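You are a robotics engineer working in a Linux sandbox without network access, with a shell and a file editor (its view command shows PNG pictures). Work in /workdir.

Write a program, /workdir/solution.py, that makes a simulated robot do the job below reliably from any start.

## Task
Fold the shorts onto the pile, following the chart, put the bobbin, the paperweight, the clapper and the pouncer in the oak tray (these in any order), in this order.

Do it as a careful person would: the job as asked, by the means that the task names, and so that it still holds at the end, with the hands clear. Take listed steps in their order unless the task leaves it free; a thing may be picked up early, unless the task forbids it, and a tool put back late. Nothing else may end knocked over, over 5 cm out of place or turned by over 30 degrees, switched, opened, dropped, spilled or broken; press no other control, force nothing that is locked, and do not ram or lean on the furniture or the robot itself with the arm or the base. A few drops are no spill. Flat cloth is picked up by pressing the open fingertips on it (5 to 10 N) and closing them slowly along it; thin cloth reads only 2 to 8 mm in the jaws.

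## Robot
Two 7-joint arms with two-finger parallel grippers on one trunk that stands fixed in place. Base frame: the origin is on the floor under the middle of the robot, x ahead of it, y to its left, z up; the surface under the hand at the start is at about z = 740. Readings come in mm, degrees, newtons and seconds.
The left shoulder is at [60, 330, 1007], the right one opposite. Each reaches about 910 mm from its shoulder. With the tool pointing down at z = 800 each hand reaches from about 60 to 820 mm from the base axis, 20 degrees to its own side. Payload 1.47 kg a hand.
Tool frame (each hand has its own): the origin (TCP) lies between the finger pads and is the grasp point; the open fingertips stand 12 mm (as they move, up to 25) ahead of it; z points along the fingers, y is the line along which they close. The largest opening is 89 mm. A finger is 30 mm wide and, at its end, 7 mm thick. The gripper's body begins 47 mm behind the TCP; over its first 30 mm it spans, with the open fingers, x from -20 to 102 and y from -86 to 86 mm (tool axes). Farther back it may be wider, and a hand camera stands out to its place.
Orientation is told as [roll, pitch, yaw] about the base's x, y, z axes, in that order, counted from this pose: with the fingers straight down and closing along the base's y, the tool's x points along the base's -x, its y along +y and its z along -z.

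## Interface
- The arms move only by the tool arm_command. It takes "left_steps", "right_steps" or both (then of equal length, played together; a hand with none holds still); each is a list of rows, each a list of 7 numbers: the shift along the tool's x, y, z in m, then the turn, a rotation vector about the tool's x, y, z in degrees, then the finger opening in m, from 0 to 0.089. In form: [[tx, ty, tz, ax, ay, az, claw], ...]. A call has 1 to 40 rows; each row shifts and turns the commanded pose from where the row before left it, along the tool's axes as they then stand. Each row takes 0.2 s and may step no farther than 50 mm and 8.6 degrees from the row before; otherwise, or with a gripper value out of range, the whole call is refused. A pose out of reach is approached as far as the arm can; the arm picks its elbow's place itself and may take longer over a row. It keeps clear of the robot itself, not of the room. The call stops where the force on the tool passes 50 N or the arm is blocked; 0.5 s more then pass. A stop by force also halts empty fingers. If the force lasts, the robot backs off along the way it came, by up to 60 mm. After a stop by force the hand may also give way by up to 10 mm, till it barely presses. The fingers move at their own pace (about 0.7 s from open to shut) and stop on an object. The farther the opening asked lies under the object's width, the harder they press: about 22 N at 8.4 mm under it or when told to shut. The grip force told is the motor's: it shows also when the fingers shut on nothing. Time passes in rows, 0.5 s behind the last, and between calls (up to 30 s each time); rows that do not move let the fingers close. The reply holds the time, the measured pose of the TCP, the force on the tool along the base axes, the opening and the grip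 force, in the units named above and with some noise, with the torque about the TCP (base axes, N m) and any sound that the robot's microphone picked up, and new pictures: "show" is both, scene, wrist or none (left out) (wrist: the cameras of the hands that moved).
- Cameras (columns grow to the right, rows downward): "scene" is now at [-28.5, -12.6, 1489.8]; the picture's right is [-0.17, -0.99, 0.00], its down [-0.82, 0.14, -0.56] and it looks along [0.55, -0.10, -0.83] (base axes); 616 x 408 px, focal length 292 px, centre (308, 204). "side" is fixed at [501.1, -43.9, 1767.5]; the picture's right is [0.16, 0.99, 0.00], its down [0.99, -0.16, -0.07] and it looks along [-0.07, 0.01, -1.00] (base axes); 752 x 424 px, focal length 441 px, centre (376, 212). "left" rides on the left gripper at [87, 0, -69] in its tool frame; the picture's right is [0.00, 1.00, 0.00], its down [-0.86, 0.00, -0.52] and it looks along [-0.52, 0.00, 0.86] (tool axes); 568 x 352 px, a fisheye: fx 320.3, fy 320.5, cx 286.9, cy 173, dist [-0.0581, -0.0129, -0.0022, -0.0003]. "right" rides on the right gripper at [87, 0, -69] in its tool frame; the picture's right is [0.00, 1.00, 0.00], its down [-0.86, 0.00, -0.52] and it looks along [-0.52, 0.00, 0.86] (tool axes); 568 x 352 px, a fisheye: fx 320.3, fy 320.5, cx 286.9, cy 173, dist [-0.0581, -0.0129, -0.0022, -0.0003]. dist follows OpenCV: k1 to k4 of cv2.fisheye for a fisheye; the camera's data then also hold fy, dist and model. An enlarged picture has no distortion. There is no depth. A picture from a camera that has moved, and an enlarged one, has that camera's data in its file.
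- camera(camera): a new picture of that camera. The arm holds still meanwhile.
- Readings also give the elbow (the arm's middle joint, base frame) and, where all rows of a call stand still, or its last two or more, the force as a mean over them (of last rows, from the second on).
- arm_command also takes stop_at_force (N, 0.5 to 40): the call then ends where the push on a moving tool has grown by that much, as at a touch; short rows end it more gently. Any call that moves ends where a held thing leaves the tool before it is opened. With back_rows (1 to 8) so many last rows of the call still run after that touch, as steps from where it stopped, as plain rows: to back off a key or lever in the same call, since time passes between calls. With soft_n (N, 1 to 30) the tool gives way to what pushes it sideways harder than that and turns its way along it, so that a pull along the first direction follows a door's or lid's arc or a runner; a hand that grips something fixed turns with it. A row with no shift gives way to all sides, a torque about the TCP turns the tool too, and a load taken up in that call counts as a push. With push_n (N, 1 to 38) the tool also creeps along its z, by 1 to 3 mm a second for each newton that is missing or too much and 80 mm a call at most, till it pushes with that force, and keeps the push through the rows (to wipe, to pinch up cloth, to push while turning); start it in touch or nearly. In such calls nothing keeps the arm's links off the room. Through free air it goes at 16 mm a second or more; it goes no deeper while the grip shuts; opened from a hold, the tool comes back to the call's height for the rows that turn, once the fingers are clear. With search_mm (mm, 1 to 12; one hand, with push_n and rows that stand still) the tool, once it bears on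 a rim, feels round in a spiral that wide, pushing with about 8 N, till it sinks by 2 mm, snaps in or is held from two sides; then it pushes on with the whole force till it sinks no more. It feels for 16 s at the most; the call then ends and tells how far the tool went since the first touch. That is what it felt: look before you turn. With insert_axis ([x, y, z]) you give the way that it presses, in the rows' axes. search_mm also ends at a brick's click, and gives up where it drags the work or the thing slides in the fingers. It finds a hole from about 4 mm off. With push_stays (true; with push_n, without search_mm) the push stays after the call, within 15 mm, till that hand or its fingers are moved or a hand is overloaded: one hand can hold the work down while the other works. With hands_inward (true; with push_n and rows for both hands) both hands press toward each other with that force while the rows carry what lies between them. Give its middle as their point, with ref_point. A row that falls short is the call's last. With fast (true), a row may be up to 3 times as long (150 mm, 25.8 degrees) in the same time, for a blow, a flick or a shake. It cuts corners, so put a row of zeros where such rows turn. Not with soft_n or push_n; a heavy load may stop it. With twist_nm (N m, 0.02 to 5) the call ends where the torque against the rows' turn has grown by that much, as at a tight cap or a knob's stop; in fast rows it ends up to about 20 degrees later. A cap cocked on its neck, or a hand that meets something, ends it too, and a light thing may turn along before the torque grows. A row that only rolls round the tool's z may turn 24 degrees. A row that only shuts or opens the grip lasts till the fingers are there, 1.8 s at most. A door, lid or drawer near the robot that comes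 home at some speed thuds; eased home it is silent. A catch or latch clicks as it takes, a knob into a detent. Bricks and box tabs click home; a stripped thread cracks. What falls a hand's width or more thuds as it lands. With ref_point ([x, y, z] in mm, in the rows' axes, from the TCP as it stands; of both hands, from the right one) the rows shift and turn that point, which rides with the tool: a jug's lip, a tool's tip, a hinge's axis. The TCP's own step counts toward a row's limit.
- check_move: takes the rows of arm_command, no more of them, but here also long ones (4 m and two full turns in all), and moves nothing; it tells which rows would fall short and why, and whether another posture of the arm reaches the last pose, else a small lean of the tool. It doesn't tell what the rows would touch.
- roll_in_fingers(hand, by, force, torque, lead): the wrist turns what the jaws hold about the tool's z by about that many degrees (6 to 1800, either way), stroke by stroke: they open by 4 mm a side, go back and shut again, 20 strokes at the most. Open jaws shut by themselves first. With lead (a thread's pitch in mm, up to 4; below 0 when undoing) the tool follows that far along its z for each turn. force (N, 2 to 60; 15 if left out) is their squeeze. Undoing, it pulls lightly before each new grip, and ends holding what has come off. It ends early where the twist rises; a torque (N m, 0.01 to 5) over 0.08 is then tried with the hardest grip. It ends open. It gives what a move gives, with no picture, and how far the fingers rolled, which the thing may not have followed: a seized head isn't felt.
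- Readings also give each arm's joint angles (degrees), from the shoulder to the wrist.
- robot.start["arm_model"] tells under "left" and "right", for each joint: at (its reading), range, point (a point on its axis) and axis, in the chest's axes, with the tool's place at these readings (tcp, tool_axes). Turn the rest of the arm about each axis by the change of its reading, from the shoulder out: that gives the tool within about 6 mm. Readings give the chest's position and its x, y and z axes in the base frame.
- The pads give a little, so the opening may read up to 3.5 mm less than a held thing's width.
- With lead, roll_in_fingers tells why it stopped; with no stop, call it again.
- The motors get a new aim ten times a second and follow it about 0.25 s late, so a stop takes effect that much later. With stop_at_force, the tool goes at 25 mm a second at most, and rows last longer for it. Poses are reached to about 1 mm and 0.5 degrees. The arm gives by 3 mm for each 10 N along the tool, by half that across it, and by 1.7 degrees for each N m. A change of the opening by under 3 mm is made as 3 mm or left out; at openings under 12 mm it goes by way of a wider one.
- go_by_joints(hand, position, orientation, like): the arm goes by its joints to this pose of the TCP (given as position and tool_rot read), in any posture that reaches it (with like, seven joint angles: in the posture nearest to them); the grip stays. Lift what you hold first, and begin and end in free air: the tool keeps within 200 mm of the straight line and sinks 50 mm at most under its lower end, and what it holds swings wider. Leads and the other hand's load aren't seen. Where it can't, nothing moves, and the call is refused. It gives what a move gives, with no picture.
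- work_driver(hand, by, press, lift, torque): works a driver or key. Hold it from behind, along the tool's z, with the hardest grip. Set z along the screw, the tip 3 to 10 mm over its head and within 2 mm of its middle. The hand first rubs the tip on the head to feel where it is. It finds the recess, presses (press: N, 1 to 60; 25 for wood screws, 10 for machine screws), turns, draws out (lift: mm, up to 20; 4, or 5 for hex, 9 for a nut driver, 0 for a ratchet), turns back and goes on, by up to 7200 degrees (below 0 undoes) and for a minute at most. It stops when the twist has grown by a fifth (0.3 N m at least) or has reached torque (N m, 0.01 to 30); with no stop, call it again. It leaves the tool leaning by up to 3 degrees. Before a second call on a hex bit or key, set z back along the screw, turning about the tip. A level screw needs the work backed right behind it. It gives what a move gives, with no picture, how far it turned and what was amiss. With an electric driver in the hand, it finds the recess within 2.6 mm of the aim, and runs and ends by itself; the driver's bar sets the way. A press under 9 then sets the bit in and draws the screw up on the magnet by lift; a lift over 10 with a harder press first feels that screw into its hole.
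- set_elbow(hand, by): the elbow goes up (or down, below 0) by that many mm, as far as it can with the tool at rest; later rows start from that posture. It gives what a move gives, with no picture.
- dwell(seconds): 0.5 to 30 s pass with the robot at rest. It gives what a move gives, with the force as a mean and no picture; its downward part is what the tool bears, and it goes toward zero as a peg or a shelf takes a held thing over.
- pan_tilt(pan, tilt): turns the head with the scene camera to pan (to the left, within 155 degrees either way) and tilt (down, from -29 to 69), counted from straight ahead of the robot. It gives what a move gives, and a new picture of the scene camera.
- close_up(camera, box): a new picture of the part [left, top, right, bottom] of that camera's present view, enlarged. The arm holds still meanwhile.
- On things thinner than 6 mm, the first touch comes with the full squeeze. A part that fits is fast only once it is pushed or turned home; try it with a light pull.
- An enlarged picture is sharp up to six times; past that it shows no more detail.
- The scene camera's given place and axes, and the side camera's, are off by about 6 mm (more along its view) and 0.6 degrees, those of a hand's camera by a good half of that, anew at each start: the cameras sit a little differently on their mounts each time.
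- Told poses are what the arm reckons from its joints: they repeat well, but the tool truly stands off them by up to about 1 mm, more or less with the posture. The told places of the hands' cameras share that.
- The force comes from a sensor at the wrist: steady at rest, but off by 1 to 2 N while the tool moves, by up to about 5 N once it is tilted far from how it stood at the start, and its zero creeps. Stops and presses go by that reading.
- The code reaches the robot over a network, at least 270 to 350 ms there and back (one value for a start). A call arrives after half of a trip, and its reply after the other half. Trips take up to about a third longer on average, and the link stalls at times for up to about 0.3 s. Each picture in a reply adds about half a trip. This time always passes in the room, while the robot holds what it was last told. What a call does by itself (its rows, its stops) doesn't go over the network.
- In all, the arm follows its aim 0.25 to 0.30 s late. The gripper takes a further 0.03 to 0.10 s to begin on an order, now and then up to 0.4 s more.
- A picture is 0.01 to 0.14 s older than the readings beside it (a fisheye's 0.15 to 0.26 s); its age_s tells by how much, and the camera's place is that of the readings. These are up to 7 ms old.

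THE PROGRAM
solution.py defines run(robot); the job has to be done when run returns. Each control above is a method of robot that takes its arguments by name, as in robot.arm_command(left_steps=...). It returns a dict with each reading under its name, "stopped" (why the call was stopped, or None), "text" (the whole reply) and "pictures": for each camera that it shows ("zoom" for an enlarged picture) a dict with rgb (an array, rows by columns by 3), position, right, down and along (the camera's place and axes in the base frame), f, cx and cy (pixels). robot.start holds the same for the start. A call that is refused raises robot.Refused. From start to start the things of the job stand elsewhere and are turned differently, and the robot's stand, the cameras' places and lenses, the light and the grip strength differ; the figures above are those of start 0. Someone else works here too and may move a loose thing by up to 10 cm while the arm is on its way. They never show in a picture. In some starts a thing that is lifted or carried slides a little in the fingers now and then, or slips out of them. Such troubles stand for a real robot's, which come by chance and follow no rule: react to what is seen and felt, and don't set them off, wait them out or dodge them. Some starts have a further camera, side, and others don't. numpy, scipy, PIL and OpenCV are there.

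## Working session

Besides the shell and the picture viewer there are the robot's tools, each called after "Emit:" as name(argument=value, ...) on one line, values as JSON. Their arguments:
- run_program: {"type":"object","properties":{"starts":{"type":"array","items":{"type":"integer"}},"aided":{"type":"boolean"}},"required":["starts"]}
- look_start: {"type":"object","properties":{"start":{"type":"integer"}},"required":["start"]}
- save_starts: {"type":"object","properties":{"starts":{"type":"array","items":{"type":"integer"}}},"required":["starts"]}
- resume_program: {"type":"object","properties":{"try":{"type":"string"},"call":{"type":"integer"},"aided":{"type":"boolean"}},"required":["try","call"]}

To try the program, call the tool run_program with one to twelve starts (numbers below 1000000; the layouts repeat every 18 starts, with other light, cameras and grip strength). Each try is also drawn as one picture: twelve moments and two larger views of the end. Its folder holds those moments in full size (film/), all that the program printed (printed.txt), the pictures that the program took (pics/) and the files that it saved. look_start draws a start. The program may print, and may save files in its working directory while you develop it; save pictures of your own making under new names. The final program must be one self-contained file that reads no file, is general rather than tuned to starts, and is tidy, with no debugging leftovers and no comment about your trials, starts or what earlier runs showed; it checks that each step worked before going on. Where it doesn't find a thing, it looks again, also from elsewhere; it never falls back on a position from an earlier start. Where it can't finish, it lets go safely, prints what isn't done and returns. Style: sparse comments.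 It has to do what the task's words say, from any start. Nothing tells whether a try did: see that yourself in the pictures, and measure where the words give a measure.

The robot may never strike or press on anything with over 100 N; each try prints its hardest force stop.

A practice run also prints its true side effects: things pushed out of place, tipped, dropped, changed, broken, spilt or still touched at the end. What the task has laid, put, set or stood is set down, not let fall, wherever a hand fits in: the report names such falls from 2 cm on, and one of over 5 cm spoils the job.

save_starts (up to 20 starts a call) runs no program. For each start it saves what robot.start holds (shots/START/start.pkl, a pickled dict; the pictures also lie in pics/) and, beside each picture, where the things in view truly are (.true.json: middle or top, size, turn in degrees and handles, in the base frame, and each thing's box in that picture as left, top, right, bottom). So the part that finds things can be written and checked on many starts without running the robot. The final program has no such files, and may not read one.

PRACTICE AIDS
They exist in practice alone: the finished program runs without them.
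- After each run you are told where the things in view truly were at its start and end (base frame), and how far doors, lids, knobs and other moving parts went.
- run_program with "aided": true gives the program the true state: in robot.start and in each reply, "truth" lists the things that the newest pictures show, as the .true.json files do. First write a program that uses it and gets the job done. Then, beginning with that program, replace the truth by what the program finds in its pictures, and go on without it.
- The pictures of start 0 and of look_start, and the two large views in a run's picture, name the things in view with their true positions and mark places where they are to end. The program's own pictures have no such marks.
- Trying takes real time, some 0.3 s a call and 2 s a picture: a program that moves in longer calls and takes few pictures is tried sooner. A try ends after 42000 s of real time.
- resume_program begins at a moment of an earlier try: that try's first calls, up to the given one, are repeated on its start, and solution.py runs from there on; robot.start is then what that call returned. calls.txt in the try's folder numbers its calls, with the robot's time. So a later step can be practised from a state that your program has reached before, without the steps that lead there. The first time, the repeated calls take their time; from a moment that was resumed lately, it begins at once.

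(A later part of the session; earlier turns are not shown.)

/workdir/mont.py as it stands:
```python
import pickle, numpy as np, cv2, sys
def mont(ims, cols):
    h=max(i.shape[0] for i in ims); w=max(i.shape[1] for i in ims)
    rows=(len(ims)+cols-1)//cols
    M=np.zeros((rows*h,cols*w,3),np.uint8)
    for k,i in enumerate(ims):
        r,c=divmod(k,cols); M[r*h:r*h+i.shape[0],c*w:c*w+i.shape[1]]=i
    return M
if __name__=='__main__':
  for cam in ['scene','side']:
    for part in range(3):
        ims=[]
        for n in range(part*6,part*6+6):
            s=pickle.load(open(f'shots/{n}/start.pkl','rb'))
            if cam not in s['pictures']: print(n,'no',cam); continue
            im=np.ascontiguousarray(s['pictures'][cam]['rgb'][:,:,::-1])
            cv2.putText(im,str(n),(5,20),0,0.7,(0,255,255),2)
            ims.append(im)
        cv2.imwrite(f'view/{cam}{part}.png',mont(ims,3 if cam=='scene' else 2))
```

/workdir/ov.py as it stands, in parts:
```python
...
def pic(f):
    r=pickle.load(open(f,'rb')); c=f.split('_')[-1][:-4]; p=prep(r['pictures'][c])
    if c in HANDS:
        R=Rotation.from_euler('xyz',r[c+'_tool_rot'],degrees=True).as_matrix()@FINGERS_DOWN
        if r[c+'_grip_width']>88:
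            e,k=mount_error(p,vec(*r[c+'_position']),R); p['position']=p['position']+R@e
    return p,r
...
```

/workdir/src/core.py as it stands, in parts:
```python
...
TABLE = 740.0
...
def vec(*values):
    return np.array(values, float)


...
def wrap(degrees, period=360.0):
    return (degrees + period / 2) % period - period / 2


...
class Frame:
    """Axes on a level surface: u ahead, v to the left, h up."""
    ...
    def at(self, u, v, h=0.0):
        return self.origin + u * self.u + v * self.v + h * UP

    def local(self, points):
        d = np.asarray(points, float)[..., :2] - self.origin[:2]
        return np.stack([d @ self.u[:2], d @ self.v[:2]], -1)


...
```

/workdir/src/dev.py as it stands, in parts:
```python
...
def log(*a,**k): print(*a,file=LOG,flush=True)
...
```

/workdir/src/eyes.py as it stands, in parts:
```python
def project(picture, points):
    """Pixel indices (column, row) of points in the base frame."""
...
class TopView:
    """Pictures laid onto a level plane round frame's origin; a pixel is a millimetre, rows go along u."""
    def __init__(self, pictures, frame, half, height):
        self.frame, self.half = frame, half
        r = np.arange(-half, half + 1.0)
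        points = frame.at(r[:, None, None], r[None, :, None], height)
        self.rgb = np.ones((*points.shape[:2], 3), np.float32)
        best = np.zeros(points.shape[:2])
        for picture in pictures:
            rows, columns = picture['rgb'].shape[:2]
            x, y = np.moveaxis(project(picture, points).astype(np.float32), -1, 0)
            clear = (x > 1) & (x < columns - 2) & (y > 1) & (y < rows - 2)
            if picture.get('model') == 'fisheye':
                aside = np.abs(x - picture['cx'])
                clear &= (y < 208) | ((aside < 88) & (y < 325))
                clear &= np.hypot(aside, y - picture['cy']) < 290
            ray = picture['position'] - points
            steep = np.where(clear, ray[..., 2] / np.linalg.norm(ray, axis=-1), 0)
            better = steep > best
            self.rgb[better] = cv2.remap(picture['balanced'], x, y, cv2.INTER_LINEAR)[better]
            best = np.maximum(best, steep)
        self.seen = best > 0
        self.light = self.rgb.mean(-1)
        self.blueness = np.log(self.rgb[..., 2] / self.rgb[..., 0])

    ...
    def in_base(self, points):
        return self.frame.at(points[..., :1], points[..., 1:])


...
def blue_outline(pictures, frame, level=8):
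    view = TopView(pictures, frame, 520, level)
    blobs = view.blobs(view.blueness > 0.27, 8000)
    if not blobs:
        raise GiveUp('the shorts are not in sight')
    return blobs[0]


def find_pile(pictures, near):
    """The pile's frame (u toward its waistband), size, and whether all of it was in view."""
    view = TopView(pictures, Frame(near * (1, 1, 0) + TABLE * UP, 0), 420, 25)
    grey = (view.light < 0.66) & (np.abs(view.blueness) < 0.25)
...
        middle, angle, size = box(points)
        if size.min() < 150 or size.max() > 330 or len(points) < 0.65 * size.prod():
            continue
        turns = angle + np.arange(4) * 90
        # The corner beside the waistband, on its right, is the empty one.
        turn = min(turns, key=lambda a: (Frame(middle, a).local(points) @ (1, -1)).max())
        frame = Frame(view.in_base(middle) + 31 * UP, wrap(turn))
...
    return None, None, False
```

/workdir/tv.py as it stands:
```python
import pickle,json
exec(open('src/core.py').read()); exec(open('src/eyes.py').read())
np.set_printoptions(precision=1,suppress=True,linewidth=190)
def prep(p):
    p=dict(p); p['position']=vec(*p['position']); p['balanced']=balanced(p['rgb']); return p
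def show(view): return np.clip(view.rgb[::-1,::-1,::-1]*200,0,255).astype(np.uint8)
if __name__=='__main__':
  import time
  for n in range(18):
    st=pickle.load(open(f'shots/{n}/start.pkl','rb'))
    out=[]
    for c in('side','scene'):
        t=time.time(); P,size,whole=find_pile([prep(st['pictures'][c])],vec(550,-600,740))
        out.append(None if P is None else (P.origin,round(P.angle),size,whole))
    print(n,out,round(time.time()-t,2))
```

View /workdir/view/s.png

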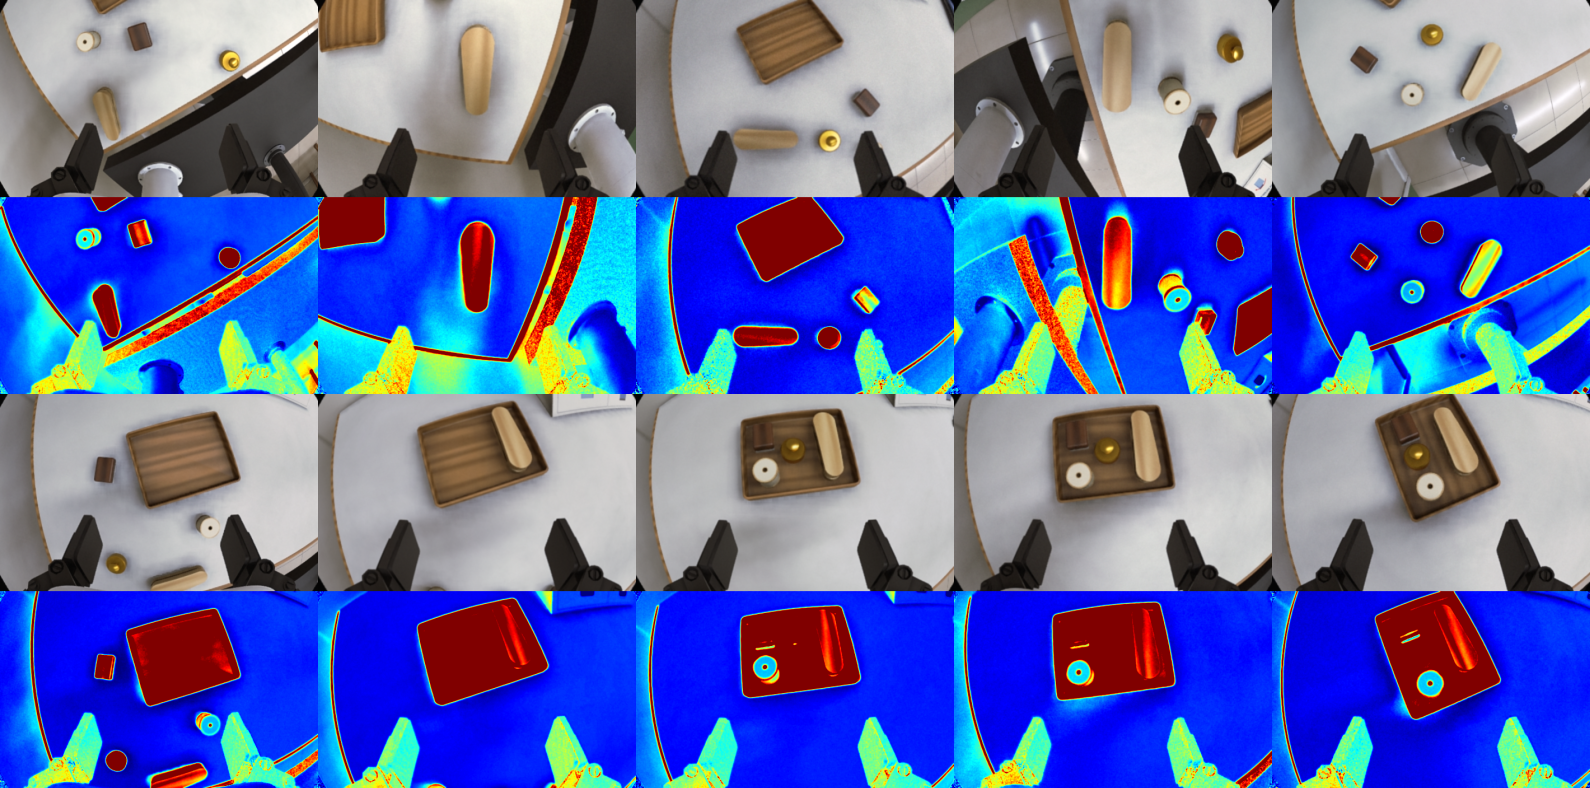

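```bash
cd /workdir; cat > src/find.py <<'E'


def ramp(x, low, high):
    return np.clip((x - low) / (high - low), 0, 1)


class Kind:
    """A thing's plan (length by width), the level at which its outline is judged, and its colour."""

    def __init__(self, length, width, level, colour, rounded=0):
        self.half, self.level, self.colour, self.rounded = vec(length, width) / 2, level, colour, rounded
        self.round = rounded == length / 2

    def gap(self, points):
        """How far points in the thing's own frame lie outside its plan."""
        d = np.abs(points) - self.half + self.rounded
        return np.linalg.norm(np.maximum(d, 0), axis=-1) + np.minimum(d.max(-1), 0) - self.rounded

    def grid(self, margin=0):
        r = np.arange(-int(np.hypot(*self.half) + margin), int(np.hypot(*self.half) + margin) + 1.0)
        return np.stack(np.meshgrid(r, r, indexing='ij'), -1)

    def rim(self, frame):
        points = self.grid()
        points = points[np.abs(self.gap(points) + 0.5) < 0.7][::3]
        return frame.at(points[:, :1], points[:, 1:])


KINDS = {
    'clapper': Kind(118, 38, 22, lambda light, warm, red: ramp(warm, 0.1, 0.25) * ramp(red, 0.28, 0.22) * ramp(light, 0.25, 0.45), 16),
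    'paperweight': Kind(42, 42, 10, lambda light, warm, red: ramp(warm - 2 * red, 0.25, 0.5), 21),
    'pouncer': Kind(48, 36, 19, lambda light, warm, red: ramp(red - 0.42 * warm, 0.005, 0.04) * ramp(red, 0.02, 0.08), 2),
    'bobbin': Kind(38, 38, 40, lambda light, warm, red: ramp(warm, 0.03, 0.09) * ramp(warm, 0.32, 0.22) * ramp(light, 0.4, 0.6), 19),
    'oak tray': Kind(190, 150, 24, lambda light, warm, red: ramp(warm, 0.1, 0.4), 6)}


def locate(pictures, name, near, half):
    """The best match for a thing round near: its frame (u along its length), score and share in view."""
    kind = KINDS[name]
    view = TopView(pictures, Frame(vec(*near[:2], TABLE), 0), half, kind.level)
    colour = kind.colour(view.light, -view.blueness, np.log(view.rgb[..., 0] / view.rgb[..., 1])) * view.seen
    signed = ((2 * colour - 1) * view.seen).astype(np.float32)
    grid = kind.grid(12)

    def match(angle):
        gap = kind.gap(Frame((0, 0, 0), angle).local(grid))
        inside, ring = ramp(gap, 1, -5) * ramp(gap, -30, -20), ramp(gap, -1, 5) * ramp(gap, 12, 8)
        kernel = (inside / inside.sum() - ring / ring.sum()) / 2
        scores = cv2.filter2D(signed, -1, kernel.astype(np.float32), borderType=cv2.BORDER_CONSTANT)
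        return scores.max(), angle, np.unravel_index(scores.argmax(), scores.shape)
    score, angle, peak = max(map(match, [0] if kind.round else range(0, 180, 10)))
    if not kind.round:
        score, angle, peak = max(map(match, angle + np.arange(-6, 7, 1.5)))
    frame = Frame(view.in_base(vec(*peak) - half), angle)
    seen = ndimage.map_coordinates(view.seen.astype(float), (view.frame.local(kind.rim(frame)) + half).T, order=0)
    return frame, float(score), seen.mean()
E
cat > tl.py <<'E'
import glob,time
from ov import *
exec(open('src/find.py').read())
R={}
for d in sorted(glob.glob(sys.argv[1] if len(sys.argv)>1 else 'runs/014_start*')):
    for f in sorted(glob.glob(d+'/v*_left.pkl')):
        p,r=pic(f)
        if r['left_grip_width']<88: continue
        for t in r['truth']:
            k=t['name']
            if k not in KINDS: continue
            c=vec(*t['centre']); px=project(p,c)
            if px[1]>190 or px[1]<25 or abs(px[0]-284)>230: continue
            F,s,seen=locate([p],k,c+(13,-9,0),230 if k=='oak tray' else 140)
            if seen<0.95: continue
            ray=p['position']-c; ob=np.degrees(np.arctan2(np.hypot(*ray[:2]),ray[2]))
            da=0 if KINDS[k].round else wrap(F.angle-t['yaw']-(90 if k=='pouncer' else 0),180)
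            R.setdefault(k,[]).append((np.hypot(*(F.origin-c)[:2]),abs(da),s,ob,ray[2],t['foot_top_z'][0]>742,(F.origin-c)[:2]@ray[:2]/np.hypot(*ray[:2]),f[5:-9]))
np.set_printoptions(precision=2,suppress=True)
for k,v in R.items():
    A=np.array([x[:7] for x in v],float)
    for nm,m in(('hover',(A[:,4]<230)&(A[:,3]<32)&(A[:,5]==0)),('far',(A[:,4]>=230)&(A[:,5]==0)),('tray',A[:,5]==1)):
        if m.any(): print(k,nm,m.sum(),'err',np.percentile(A[m,0],(50,90,100)),'ang',np.percentile(A[m,1],(50,90,100)),'score',np.percentile(A[m,2],(0,10,50)),'toward cam',A[m,6].mean().round(1))
    print('   worst',[(round(x[0]),round(x[1]),round(x[2],2),round(x[3]),x[7]) for x in sorted(v,key=lambda x:x[2]-x[0]/30)[:3]])
E
time python3 tl.py
```

```text
oak tray far 50 err [1.41 2.31 3.16] ang [0.5 1.  1. ] score [0.91 0.93 0.96] toward cam 0.7
   worst [(3, 0, 0.93, 29, '014_start7/v060'), (3, 1, 0.96, 24, '014_start9/v104'), (2, 0, 0.93, 11, '014_start3/v110')]
bobbin hover 15 err [ 3.    5.06 66.31] ang [0. 0. 0.] score [0.46 0.65 0.76] toward cam -3.6
bobbin far 10 err [1.71 3.41 5.66] ang [0. 0. 0.] score [0.72 0.72 0.82] toward cam -1.6
bobbin tray 10 err [1.41 2.3  2.83] ang [0. 0. 0.] score [0.84 0.84 0.85] toward cam -0.9
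   worst [(66, 0, 0.69, 23, '014_start0/v114'), (4, 0, 0.46, 29, '014_start1/v099'), (6, 0, 0.56, 42, '014_start3/v086')]
paperweight hover 11 err [1.41 2.24 2.24] ang [0. 0. 0.] score [0.94 0.97 0.97] toward cam -1.1
paperweight far 12 err [2.24 3.56 3.61] ang [0. 0. 0.] score [0.94 0.95 0.96] toward cam -1.3
paperweight tray 31 err [ 2.24  4.   14.21] ang [0. 0. 0.] score [0.66 0.73 0.92] toward cam -2.3
   worst [(14, 0, 0.66, 39, '014_start3/v099'), (5, 0, 0.73, 35, '014_start12/v097'), (2, 0, 0.69, 44, '014_start6/v101')]
clapper hover 6 err [ 3.8   9.34 10.2 ] ang [0.75 1.5  1.5 ] score [0.72 0.74 0.8 ] toward cam -1.1
clapper far 13 err [3.   5.03 7.  ] ang [1.  2.4 3. ] score [0.63 0.76 0.9 ] toward cam -1.4
clapper tray 37 err [ 6.71  7.69 22.83] ang [0.5 1.4 2. ] score [0.75 0.83 0.85] toward cam -6.7
   worst [(23, 2, 0.75, 50, '014_start6/v101'), (7, 3, 0.63, 25, '014_start3/v068'), (10, 2, 0.77, 24, '014_start3/v073')]
pouncer hover 12 err [1.41 2.15 3.  ] ang [1.   1.95 2.  ] score [0.7  0.87 0.91] toward cam -0.5
pouncer far 16 err [1.41 3.   4.  ] ang [0.5  0.75 2.  ] score [0.85 0.87 0.94] toward cam 0.2
pouncer tray 20 err [11.11 14.22 14.76] ang [88.  89.5 89.5] score [0.61 0.63 0.68] toward cam -8.2
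   worst [(14, 90, 0.61, 17, '014_start3/v123'), (14, 90, 0.63, 20, '014_start1/v110'), (14, 90, 0.64, 19, '014_start1/v123')]
real	1m26.615s
user	1m23.633s
sys	0m2.839s
```

```bash
cd /workdir; cat > tm.py <<'E'
import glob
from ov import *
exec(open('src/find.py').read())
ims=[]
for a in sys.argv[1:]:
    f,k=a.split(':'); k=[n for n in KINDS if n.startswith(k)][0]; p,r=pic(f'runs/{f}_left.pkl'); c=vec(*[t for t in r['truth'] if t['name']==k][0]['centre'])
    kind=KINDS[k]; v=TopView([p],Frame(vec(*c[:2],740),0),100,kind.level)
    col=kind.colour(v.light,-v.blueness,np.log(v.rgb[...,0]/v.rgb[...,1]))*v.seen
    F,s,seen=locate([p],k,c,100)
    A=np.clip(v.rgb[:,:,::-1]**0.8*230,0,255).astype(np.uint8); B=cv2.cvtColor((col*255).astype(np.uint8),cv2.COLOR_GRAY2BGR)
    for q in (v.frame.local(kind.rim(F))+100).round().astype(int).clip(0,200): B[q[0],q[1]]=(0,0,255)
    im=np.vstack([A[::-1,::-1],B[::-1,::-1]]); cv2.putText(im,f'{s:.2f}',(2,215),0,0.5,(0,255,0),1); ims.append(im)
cv2.imwrite('view/s.png',mont(ims,8))
E
python3 tm.py 014_start0/v114:bo 014_start1/v099:bo 014_start3/v086:bo 014_start3/v068:cl 014_start3/v073:cl 014_start3/v123:po 014_start1/v110:po 014_start1/v123:cl
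```

```text
(no output)
```

View /workdir/view/s.png

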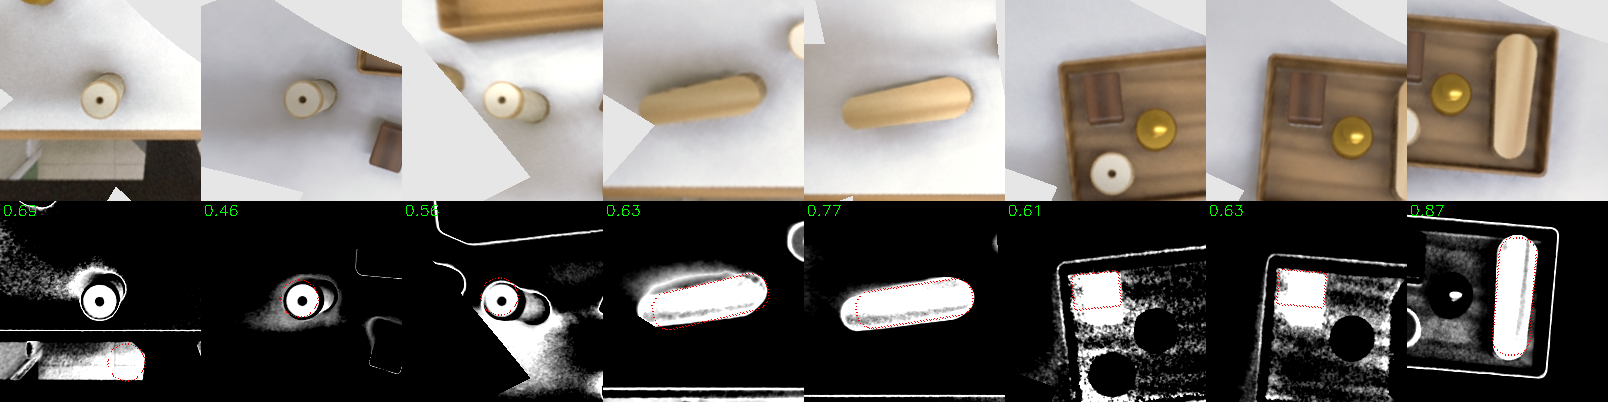

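```bash
cd /workdir; python3 - <<'E'
s=open('src/find.py').read()
a=s.index('KINDS = {'); b=s.index('def locate')
s=s[:a]+'''def pale_wood(view):
    return ramp(view.warm, 0.14, 0.28) * ramp(view.red, 0.28, 0.22) * ramp(view.light, 0.25, 0.45)


def brass(view):
    return ramp(view.warm - 2 * view.red, 0.25, 0.5)


def dark_wood(view):
    return ramp(ndimage.uniform_filter(view.red - 0.47 * view.warm, 3), 0.0, 0.03) * ramp(view.red, 0.02, 0.08)


def cream_round_a_hole(view):
    disc = cv2.getStructuringElement(cv2.MORPH_ELLIPSE, (27, 27))
    filled = cv2.morphologyEx(view.light, cv2.MORPH_CLOSE, disc[::2, ::2].copy())
    hole = view.light < 0.55 * filled
    cream = ramp(view.warm, 0.03, 0.08) * ramp(view.warm, 0.45, 0.3) * ramp(view.light, 0.35, 0.55)
    return np.maximum(cream, hole) * cv2.dilate(hole.astype(np.uint8), disc)


def any_wood(view):
    return ramp(view.warm, 0.1, 0.4)


KINDS = {'clapper': Kind(118, 38, 27, pale_wood, 18), 'paperweight': Kind(42, 42, 12, brass, 21),
         'pouncer': Kind(48, 36, 20, dark_wood, 2), 'bobbin': Kind(34, 34, 40, cream_round_a_hole, 17),
         'oak tray': Kind(190, 150, 24, any_wood, 6)}


'''+s[b:]
s=s.replace("kind.colour(view.light, -view.blueness, np.log(view.rgb[..., 0] / view.rgb[..., 1])) * view.seen","kind.colour(view) * view.seen")
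s=s.replace("ramp(gap, 1, -5) * ramp(gap, -30, -20), ramp(gap, -1, 5) * ramp(gap, 12, 8)","ramp(gap, 1, -5) * ramp(gap, -30, -20), ramp(gap, -1, 7) * ramp(gap, 14, 10)").replace("kind.grid(12)","kind.grid(14)")
s=s.replace("""    seen = ndimage""","""    if not kind.round:
        points = frame.local(view.in_base(np.argwhere(colour > 0.5) - float(half)))
        ends = points[(np.abs(points) < kind.half * (1, 0.5) + (14, 0)).all(1), 0]
        if len(ends) and abs(np.ptp(ends) - 2 * kind.half[0] - 5) < 12:
            frame = Frame(frame.at((ends.min() + ends.max()) / 2, 0), angle)
    seen = ndimage""")
open('src/find.py','w').write(s)
s=open('src/eyes.py').read()
s=s.replace("self.blueness = np.log(self.rgb[..., 2] / self.rgb[..., 0])","self.warm = np.log(self.rgb[..., 0] / self.rgb[..., 2])\n        self.red = np.log(self.rgb[..., 0] / self.rgb[..., 1])").replace("view.blueness > 0.27","view.warm < -0.27").replace("np.abs(view.blueness)","np.abs(view.warm)")
open('src/eyes.py','w').write(s)
s=open('tm.py').read()
s=s.replace("kind.colour(v.light,-v.blueness,np.log(v.rgb[...,0]/v.rgb[...,1]))","kind.colour(v)")
open('tm.py','w').write(s)
E
cat tv.py | head -20; python3 tl.py
```

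```text
import pickle,json
exec(open('src/core.py').read()); exec(open('src/eyes.py').read())
np.set_printoptions(precision=1,suppress=True,linewidth=190)
def prep(p):
    p=dict(p); p['position']=vec(*p['position']); p['balanced']=balanced(p['rgb']); return p
def show(view): return np.clip(view.rgb[::-1,::-1,::-1]*200,0,255).astype(np.uint8)
if __name__=='__main__':
  import time
  for n in range(18):
    st=pickle.load(open(f'shots/{n}/start.pkl','rb'))
    out=[]
    for c in('side','scene'):
        t=time.time(); P,size,whole=find_pile([prep(st['pictures'][c])],vec(550,-600,740))
        out.append(None if P is None else (P.origin,round(P.angle),size,whole))
    print(n,out,round(time.time()-t,2))
oak tray far 50 err [1.44 2.64 3.15] ang [0.5  0.55 1.  ] score [0.92 0.94 0.97] toward cam 0.7
   worst [(3, 0, 0.94, 29, '014_start7/v060'), (3, 1, 0.97, 24, '014_start9/v104'), (2, 0, 0.93, 12, '014_start12/v069')]
bobbin hover 15 err [1.   3.   4.12] ang [0. 0. 0.] score [0.79 0.8  0.85] toward cam 0.1
bobbin far 10 err [1.71 2.33 3.16] ang [0. 0. 0.] score [0.87 0.87 0.93] toward cam 0.7
bobbin tray 10 err [2.24 2.85 3.  ] ang [0. 0. 0.] score [0.9  0.93 0.95] toward cam -1.3
   worst [(4, 0, 0.83, 24, '014_start4/v106'), (3, 0, 0.81, 27, '014_start17/v083'), (1, 0, 0.78, 36, '014_start6/v075')]
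paperweight hover 11 err [1.41 2.24 2.24] ang [0. 0. 0.] score [0.96 0.98 0.98] toward cam -0.3
paperweight far 12 err [1.41 2.83 2.83] ang [0. 0. 0.] score [0.95 0.95 0.96] toward cam -0.4
paperweight tray 31 err [2.24 3.   6.4 ] ang [0. 0. 0.] score [0.7  0.82 0.96] toward cam -1.5
   worst [(6, 0, 0.7, 39, '014_start3/v099'), (2, 0, 0.72, 44, '014_start6/v101'), (4, 0, 0.8, 40, '014_start5/v114')]
clapper hover 6 err [4.81 5.77 6.04] ang [1.   1.25 1.5 ] score [0.81 0.83 0.88] toward cam 1.5
clapper far 13 err [1.95 2.5  6.33] ang [0.5 1.  1.5] score [0.73 0.8  0.91] toward cam -0.4
clapper tray 36 err [4.12 8.13 9.73] ang [0.5 1.5 2. ] score [0.85 0.85 0.88] toward cam -4.5
   worst [(10, 0, 0.89, 19, '014_start1/v123'), (9, 0, 0.87, 20, '014_start0/v099'), (9, 0, 0.88, 20, '014_start1/v097')]
pouncer hover 12 err [1.31 1.5  7.74] ang [0.75 1.45 2.  ] score [0.7  0.86 0.93] toward cam 0.4
pouncer far 16 err [1.85 3.16 3.86] ang [0.5 2.  2. ] score [0.86 0.91 0.96] toward cam 0.5
pouncer tray 20 err [2.06 3.64 4.27] ang [1.5  2.75 5.5 ] score [0.65 0.79 0.84] toward cam -0.6
   worst [(4, 0, 0.65, 30, '014_start9/v104'), (4, 0, 0.7, 30, '014_start9/v117'), (5, 0, 0.78, 45, '014_start1/v086')]
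```

```bash
cd /workdir; ls; ls src; wc -l src/*.py; cat src/core.py
```

```text
cal.py
clear.py
cs.py
e1.py
e2.py
e3.py
e4.py
e5.py
e6.py
fin.py
kin.py
lib.py
lib2.py
log.txt
mont.py
ov.py
pics
pl.py
reach.py
reach2.py
runs
sheet.py
shots
solution.py
src
start0
t1.py
t2.py
t3.py
tf.py
tl.py
tm.py
tv.py
v001_scene.pkl
v004_right.pkl
v006_right.pkl
v008_right.pkl
v013_right.pkl
v015_right.pkl
v027_right.pkl
v029_right.pkl
v037_right.pkl
v042_scene.pkl
v044_scene.pkl
v046_scene.pkl
v048_scene.pkl
v052_right.pkl
v054_scene.pkl
v058_left.pkl
v060_left.pkl
v061_scene.pkl
v063_left.pkl
v065_left.pkl
v071_left.pkl
v076_left.pkl
v078_left.pkl
v084_left.pkl
v089_left.pkl
v091_left.pkl
v097_left.pkl
v102_left.pkl
v104_left.pkl
v110_left.pkl
v115_left.pkl
v117_scene.pkl
view
cloth0.py
cloth1.py
core.py
dev.py
e7.py
e8.py
e9.py
eyes.py
fake.py
find.py
things0.py
  107 src/cloth0.py
  107 src/cloth1.py
  172 src/core.py
   40 src/dev.py
   32 src/e7.py
   45 src/e8.py
   43 src/e9.py
  175 src/eyes.py
   52 src/fake.py
   82 src/find.py
   67 src/things0.py
  922 total
import numpy as np
import cv2
from scipy import ndimage
from scipy.spatial.transform import Rotation

TABLE = 740.0
HANDS = ('left', 'right')
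SHOULDER = {'left': np.array([60.0, 330.0, 1007.0]), 'right': np.array([60.0, -330.0, 1007.0])}
SIDE = {'left': -1, 'right': 1}
WRIST_BACK = 270.0
WRIST_REACH = 700.0
CAMERA_IN_TOOL = np.array([87.0, 0.0, -70.0])
OPEN = 89.0
UP = np.array([0.0, 0.0, 1.0])
FINGERS_DOWN = np.diag([-1.0, 1.0, -1.0])


class GiveUp(Exception):
    pass


def vec(*values):
    return np.array(values, float)


def heading(degrees):
    return vec(np.cos(np.radians(degrees)), np.sin(np.radians(degrees)), 0)


def bearing(v):
    return float(np.degrees(np.arctan2(v[1], v[0])))


def wrap(degrees, period=360.0):
    return (degrees + period / 2) % period - period / 2


def about(axis, degrees):
    return Rotation.from_rotvec(np.asarray(axis, float) * np.radians(degrees)).as_matrix()


def tool(yaw, pitch=0.0):
    """Fingers down; a positive pitch leans the wrist away from the camera's side."""
    return about(UP, yaw) @ FINGERS_DOWN @ about([0, 1, 0], pitch)


def yaw_of(R):
    return bearing(R[:, 1]) - 90


def wrist_roll(hand, p, R):
    """About where the last joint stands at this pose; 0 with the camera away from the shoulder."""
    return SIDE[hand] * wrap(bearing(p - SHOULDER[hand]) - yaw_of(R) + 180)


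def nib(R):
    """From the TCP to where shut fingertips hold cloth."""
    return R @ vec(-np.clip(R[2, 0] * 30, -10, 10), 0, 22)


def held_at(point, R):
    return point - nib(R), R


def in_reach(hand, p, R):
    return np.linalg.norm(p - WRIST_BACK * R[:, 2] - SHOULDER[hand]) < WRIST_REACH


def drawn_in(hand, p, R):
    """The pose, moved toward the shoulder as far as the reach asks."""
    while not in_reach(hand, p, R):
        p = p - 5 * heading(bearing(p - SHOULDER[hand]))
    return p, R


def leaned(hand, point, R):
    """The pose that holds at this point, leaning toward the shoulder no more than the reach asks."""
    axis = heading(bearing(point - SHOULDER[hand]) - 90)
    poses = [held_at(point, about(axis, lean) @ R) for lean in range(0, 61)]
    return next((pose for pose in poses if in_reach(hand, *pose)), poses[-1])


class Frame:
    """Axes on a level surface: u ahead, v to the left, h up."""

    def __init__(self, origin, angle):
        self.origin, self.angle = np.asarray(origin, float), angle
        self.u, self.v = heading(angle), heading(angle + 90)

    def at(self, u, v, h=0.0):
        return self.origin + u * self.u + v * self.v + h * UP

    def local(self, points):
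        d = np.asarray(points, float)[..., :2] - self.origin[:2]
        return np.stack([d @ self.u[:2], d @ self.v[:2]], -1)


class Arms:
    def __init__(self, robot):
        self.robot = robot
        self.now = robot.start
        self.claw = {hand: self.width(hand) for hand in HANDS}

    def pose(self, hand):
        turn = Rotation.from_euler('xyz', self.now[hand + '_tool_rot'], degrees=True)
        return vec(*self.now[hand + '_position']), turn.as_matrix() @ FINGERS_DOWN

    def width(self, hand):
        return self.now[hand + '_grip_width']

    def fell_short(self):
        return any('out of reach' in key for key in self.now)

    def play(self, poses, **options):
        """One call: for each hand a list of (position, axes, opening), one a row."""
        steps = {}
        for hand, way in poses.items():
            p, R = self.pose(hand)
            rows = steps[hand + '_steps'] = []
            for q, Q, claw in way:
                turn = Rotation.from_matrix(R.T @ Q).as_rotvec(degrees=True)
                rows.append([float(a) for a in (*(R.T @ (q - p) / 1000), *turn, min(claw, OPEN) / 1000)])
                p, R = q, Q
            self.claw[hand] = way[-1][2]
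        self.now = self.robot.arm_command(**steps, **options)
        return not self.now['stopped'] and not self.fell_short()

    def move(self, ways, step=45.0, turn=8.0, **options):
        """Through waypoints (position[, axes[, opening]]); None keeps a value. Hands go in step."""
        poses = {hand: [(*self.pose(hand), self.claw[hand])] for hand in ways}
        for points in zip(*ways.values()):
            legs, count = {}, 1
            for hand, point in zip(ways, points):
                p, R, claw = last = poses[hand][-1]
                q, Q, new_claw = (a if b is None else b for a, b in zip(last, (*point, None, None)))
                spin = Rotation.from_matrix(R.T @ Q).as_rotvec(degrees=True)
                count = max(count, int(np.linalg.norm(q - p) / step) + 1, int(np.linalg.norm(spin) / turn) + 1)
                legs[hand] = p, R, claw, q - p, spin, new_claw - claw
            for hand, (p, R, claw, shift, spin, opening) in legs.items():
                poses[hand] += [(p + f * shift, R @ about(spin, f), claw + f * opening)
                                for f in np.arange(1, count + 1) / count]
        total = len(next(iter(poses.values())))
        return all(self.play({hand: way[i:i + 40] for hand, way in poses.items()}, **options)
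                   for i in range(1, total, 40))

    def go(self, hand, *way, **options):
        return self.move({hand: way}, **options)

    def travel(self, hand, p, R, claw=None):
        """Straight through free air, turning the way that keeps the last joint in its range."""
        side = SIDE[hand]
        start, S = self.pose(hand)
        wanted = -side * (wrist_roll(hand, p, R) - self.now[hand + '_joint angles'][6]) \
            + wrap(bearing(p - SHOULDER[hand]) - bearing(start - SHOULDER[hand]))
        turn = wanted + wrap(yaw_of(R) - yaw_of(S) - wanted)
        lean = Rotation.from_matrix((about(UP, turn) @ S).T @ R).as_rotvec(degrees=True)
        way = [(start + f * (p - start), about(UP, f * turn) @ S @ about(lean, f), claw) for f in (1 / 3, 2 / 3, 1)]
        if not self.go(hand, *way, turn=8.5):
            self.swing(hand, p, R)

    def swing(self, hand, p, R, elbow_out=0.0):
        """By the joints, into the plain elbow-up posture."""
        side = SIDE[hand]
        azimuth = bearing(p - SHOULDER[hand])
        like = [side * azimuth - elbow_out / 2 * side, 35, side * elbow_out, 90, -side * elbow_out / 2, 55, wrist_roll(hand, p, R)]
        turn = Rotation.from_matrix(R @ FINGERS_DOWN).as_euler('xyz', degrees=True)
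        for _ in range(3):
            self.now = self.robot.go_by_joints(hand=hand, position=p.tolist(), orientation=turn.tolist(),
                                               like=[float(a) for a in like])
            if not self.now['stopped']:
                return
        raise GiveUp(f'the {hand} arm is blocked')
```

```bash
cd /workdir; cat src/eyes.py src/find.py
```

```text
def project(picture, points):
    """Pixel indices (column, row) of points in the base frame."""
    d = points - picture['position']
    x, y, z = (d @ np.asarray(picture[axis]) for axis in ('right', 'down', 'along'))
    r = np.hypot(x, y) + 1e-9
    a = np.arctan2(r, z)
    if picture.get('model') == 'fisheye':
        scale = a * (1 + sum(k * a ** (2 * i + 2) for i, k in enumerate(picture['dist']))) / r
    else:
        scale = 1 / np.maximum(z, 1e-3)
    scale = np.where(a < 1.15, scale, 1e3)
    return np.stack([picture['cx'] + picture['f'] * x * scale,
                     picture['cy'] + picture.get('fy', picture['f']) * y * scale], -1) - 0.5


def cube(half, step):
    r = np.arange(-half, half + step / 2, step)
    return np.stack(np.meshgrid(r, r, r), -1).reshape(-1, 3)


def mount_error(picture, p, R):
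    """How far a hand's camera sits off its told place (tool axes), from the outline of the open fingers."""
    inner, outer = OPEN / 2, OPEN / 2 + 7
    edges = (((15, inner + 1, 12), (15, outer - 1, 12), 4), ((12, inner, 12), (-12, inner, 12), 8),
             ((-15, inner, 9), (-15, inner, -13), 6), ((15, outer, 9), (15, outer, 1), 4))
    marks = np.array([np.array([q, q + np.subtract(b, a) / 100, (0, inner + 3.5, -2)]) * (1, side, 1)
                      for side in (1, -1) for a, b, n in edges for q in np.linspace(a, b, n)]) @ R.T + p
    on, beside, inside = np.moveaxis(project(picture, marks), 1, 0)
    normal = (beside - on)[:, ::-1] * (1, -1)
    normal *= (np.sign(((on - inside) * normal).sum(1)) / np.linalg.norm(normal, axis=1))[:, None]
    light = ndimage.gaussian_filter(np.log(picture['rgb'].max(2) + 12.0), 0.7)
    best = np.zeros(3)
    for half, step, span in ((12, 1.2, 2.5), (1.5, 0.25, 1.0)):
        shifts = best + cube(half, step)
        pixels = project(picture, marks[:, 0] - (shifts @ R.T)[:, None])
        out, within = (ndimage.map_coordinates(light, (pixels + s * normal).T[::-1], order=1, mode='nearest')
                       for s in (span, -span))
        contrast = np.clip(out - within, -0.3, 0.7).mean(0)
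        best = shifts[contrast.argmax()]
    return best - (-1.0, 0.0, 2.8), contrast.max()


def balanced(rgb):
    """Colours as shares of the table's white."""
    rgb = cv2.GaussianBlur(rgb.astype(np.float32), (0, 0), 0.6) + 4
    pixels = rgb[::3, ::3].reshape(-1, 3)
    pixels = pixels[pixels.min(1) > 0.72 * pixels.max(1)]
    low, high = np.percentile(pixels.sum(1), (60, 92))
    return rgb / np.median(pixels[(pixels.sum(1) >= low) & (pixels.sum(1) <= high)], 0)


class TopView:
    """Pictures laid onto a level plane round frame's origin; a pixel is a millimetre, rows go along u."""

    def __init__(self, pictures, frame, half, height):
        self.frame, self.half = frame, half
        r = np.arange(-half, half + 1.0)
        points = frame.at(r[:, None, None], r[None, :, None], height)
        self.rgb = np.ones((*points.shape[:2], 3), np.float32)
        best = np.zeros(points.shape[:2])
        for picture in pictures:
            rows, columns = picture['rgb'].shape[:2]
            x, y = np.moveaxis(project(picture, points).astype(np.float32), -1, 0)
            clear = (x > 1) & (x < columns - 2) & (y > 1) & (y < rows - 2)
            if picture.get('model') == 'fisheye':
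                aside = np.abs(x - picture['cx'])
                clear &= (y < 208) | ((aside < 88) & (y < 325))
                clear &= np.hypot(aside, y - picture['cy']) < 290
            ray = picture['position'] - points
            steep = np.where(clear, ray[..., 2] / np.linalg.norm(ray, axis=-1), 0)
            better = steep > best
            self.rgb[better] = cv2.remap(picture['balanced'], x, y, cv2.INTER_LINEAR)[better]
            best = np.maximum(best, steep)
        self.seen = best > 0
        self.light = self.rgb.mean(-1)
        self.warm = np.log(self.rgb[..., 0] / self.rgb[..., 2])
        self.red = np.log(self.rgb[..., 0] / self.rgb[..., 1])

    def blobs(self, mask, least, clean=3):
        """Connected parts, the largest first, each as its points in the frame and those of them at the view's rim."""
        mask = cv2.morphologyEx((mask & self.seen).astype(np.uint8), cv2.MORPH_OPEN, np.ones((clean, clean), np.uint8))
        rim = ~ndimage.binary_erosion(self.seen, iterations=3)
        found = []
        for contour in cv2.findContours(mask, cv2.RETR_EXTERNAL, cv2.CHAIN_APPROX_SIMPLE)[0]:
            if cv2.contourArea(contour) >= least:
                part = cv2.drawContours(np.zeros_like(mask), [contour], -1, 1, -1) > 0
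                found.append([np.argwhere(m) - float(self.half) for m in (part, part & rim)])
        return sorted(found, key=lambda blob: -len(blob[0]))

    def in_base(self, points):
        return self.frame.at(points[..., :1], points[..., 1:])


def box(points):
    """Middle, angle (within 45 degrees of the first axis) and size of the tightest rectangle."""
    hull = cv2.convexHull(points[:, :2].astype(np.float32))
    middle, _, angle = cv2.minAreaRect(hull)
    angle = wrap(angle, 90)
    return vec(*middle), angle, np.ptp(Frame((0, 0, 0), angle).local(hull[:, 0]), axis=0)


def corner(points, way):
    """The corner of an outline that lies farthest along way, a pair of signs."""
    reach = points @ way
    near = points[reach > reach.max() - 14]
    return np.percentile(near * way, 97, axis=0) * way


class Eyes:
    def __init__(self, arms):
        self.arms = arms
        self.errors = {hand: [] for hand in HANDS}

    def take(self, camera):
        picture = dict(self.arms.robot.camera(camera=camera)['pictures'][camera])
        picture['position'] = vec(*picture['position'])
        picture['balanced'] = balanced(picture['rgb'])
        if camera in HANDS:
            p, R = self.arms.pose(camera)
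            errors = self.errors[camera]
            if len(errors) < 3 and self.arms.width(camera) > OPEN - 1:
                error, contrast = mount_error(picture, p, R)
                if contrast > 0.35:
                    errors.append(error)
            if errors:
                picture['position'] += R @ np.median(errors, 0)
        return picture

    def look(self, hand, target, height=340, swing=False):
        """A picture from about straight above the target."""
        out = target - SHOULDER[hand]
        pitch = np.clip((np.hypot(*out[:2]) - 250) / 9, 5, 42)
        R = tool(bearing(out) + 180, pitch)
        p = target + height * (UP + np.tan(np.radians(19 - pitch)) * heading(bearing(out))) - R @ CAMERA_IN_TOOL
        p, R = drawn_in(hand, p, R)
        if swing:
            self.arms.swing(hand, p, R)
        if not swing or self.arms.width(hand) < OPEN - 1:
            self.arms.travel(hand, p, R, OPEN)
        return self.take(hand)

    def shorts(self, frame, targets, level=8, swing=False):
        """The shorts' points in the frame; looks on where their outline runs out of the view."""
        pictures = [self.look('right', frame.at(*target), 320, swing and i == 0) for i, target in enumerate(targets)]
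        for _ in range(4):
            points, cut = blue_outline(pictures, frame, level)
            if not len(cut):
                break
            pictures.append(self.look('right', frame.at(*cut[len(cut) // 2]), 320))
        return points


def blue_outline(pictures, frame, level=8):
    view = TopView(pictures, frame, 520, level)
    blobs = view.blobs(view.warm < -0.27, 8000)
    if not blobs:
        raise GiveUp('the shorts are not in sight')
    return blobs[0]


def find_pile(pictures, near):
    """The pile's frame (u toward its waistband), size, and whether all of it was in view."""
    view = TopView(pictures, Frame(near * (1, 1, 0) + TABLE * UP, 0), 420, 25)
    grey = (view.light < 0.66) & (np.abs(view.warm) < 0.25)
    for points, cut in view.blobs(grey, 20000, clean=15):
        middle, angle, size = box(points)
        if size.min() < 150 or size.max() > 330 or len(points) < 0.65 * size.prod():
            continue
        turns = angle + np.arange(4) * 90
        # The corner beside the waistband, on its right, is the empty one.
        turn = min(turns, key=lambda a: (Frame(middle, a).local(points) @ (1, -1)).max())
        frame = Frame(view.in_base(middle) + 31 * UP, wrap(turn))
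        return frame, np.ptp(Frame(middle, turn).local(points), axis=0), not len(cut)
    return None, None, False


def ramp(x, low, high):
    return np.clip((x - low) / (high - low), 0, 1)


class Kind:
    """A thing's plan (length by width), the level at which its outline is judged, and its colour."""

    def __init__(self, length, width, level, colour, rounded=0):
        self.half, self.level, self.colour, self.rounded = vec(length, width) / 2, level, colour, rounded
        self.round = rounded == length / 2

    def gap(self, points):
        """How far points in the thing's own frame lie outside its plan."""
        d = np.abs(points) - self.half + self.rounded
        return np.linalg.norm(np.maximum(d, 0), axis=-1) + np.minimum(d.max(-1), 0) - self.rounded

    def grid(self, margin=0):
        r = np.arange(-int(np.hypot(*self.half) + margin), int(np.hypot(*self.half) + margin) + 1.0)
        return np.stack(np.meshgrid(r, r, indexing='ij'), -1)

    def rim(self, frame):
        points = self.grid()
        points = points[np.abs(self.gap(points) + 0.5) < 0.7][::3]
        return frame.at(points[:, :1], points[:, 1:])


def pale_wood(view):
    return ramp(view.warm, 0.14, 0.28) * ramp(view.red, 0.28, 0.22) * ramp(view.light, 0.25, 0.45)


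def brass(view):
    return ramp(view.warm - 2 * view.red, 0.25, 0.5)


def dark_wood(view):
    return ramp(ndimage.uniform_filter(view.red - 0.47 * view.warm, 3), 0.0, 0.03) * ramp(view.red, 0.02, 0.08)


def cream_round_a_hole(view):
    disc = cv2.getStructuringElement(cv2.MORPH_ELLIPSE, (27, 27))
    filled = cv2.morphologyEx(view.light, cv2.MORPH_CLOSE, disc[::2, ::2].copy())
    hole = view.light < 0.55 * filled
    cream = ramp(view.warm, 0.03, 0.08) * ramp(view.warm, 0.45, 0.3) * ramp(view.light, 0.35, 0.55)
    return np.maximum(cream, hole) * cv2.dilate(hole.astype(np.uint8), disc)


def any_wood(view):
    return ramp(view.warm, 0.1, 0.4)


KINDS = {'clapper': Kind(118, 38, 27, pale_wood, 18), 'paperweight': Kind(42, 42, 12, brass, 21),
         'pouncer': Kind(48, 36, 20, dark_wood, 2), 'bobbin': Kind(34, 34, 40, cream_round_a_hole, 17),
         'oak tray': Kind(190, 150, 24, any_wood, 6)}


def locate(pictures, name, near, half):
    """The best match for a thing round near: its frame (u along its length), score and share in view."""
    kind = KINDS[name]
    view = TopView(pictures, Frame(vec(*near[:2], TABLE), 0), half, kind.level)
    colour = kind.colour(view) * view.seen
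    signed = ((2 * colour - 1) * view.seen).astype(np.float32)
    grid = kind.grid(14)

    def match(angle):
        gap = kind.gap(Frame((0, 0, 0), angle).local(grid))
        inside, ring = ramp(gap, 1, -5) * ramp(gap, -30, -20), ramp(gap, -1, 7) * ramp(gap, 14, 10)
        kernel = (inside / inside.sum() - ring / ring.sum()) / 2
        scores = cv2.filter2D(signed, -1, kernel.astype(np.float32), borderType=cv2.BORDER_CONSTANT)
        return scores.max(), angle, np.unravel_index(scores.argmax(), scores.shape)
    score, angle, peak = max(map(match, [0] if kind.round else range(0, 180, 10)))
    if not kind.round:
        score, angle, peak = max(map(match, angle + np.arange(-6, 7, 1.5)))
    frame = Frame(view.in_base(vec(*peak) - half), angle)
    if not kind.round:
        points = frame.local(view.in_base(np.argwhere(colour > 0.5) - float(half)))
        ends = points[(np.abs(points) < kind.half * (1, 0.5) + (14, 0)).all(1), 0]
        if len(ends) and abs(np.ptp(ends) - 2 * kind.half[0] - 5) < 12:
            frame = Frame(frame.at((ends.min() + ends.max()) / 2, 0), angle)
    seen = ndimage.map_coordinates(view.seen.astype(float), (view.frame.local(kind.rim(frame)) + half).T, order=0)
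    return frame, float(score), seen.mean()
```

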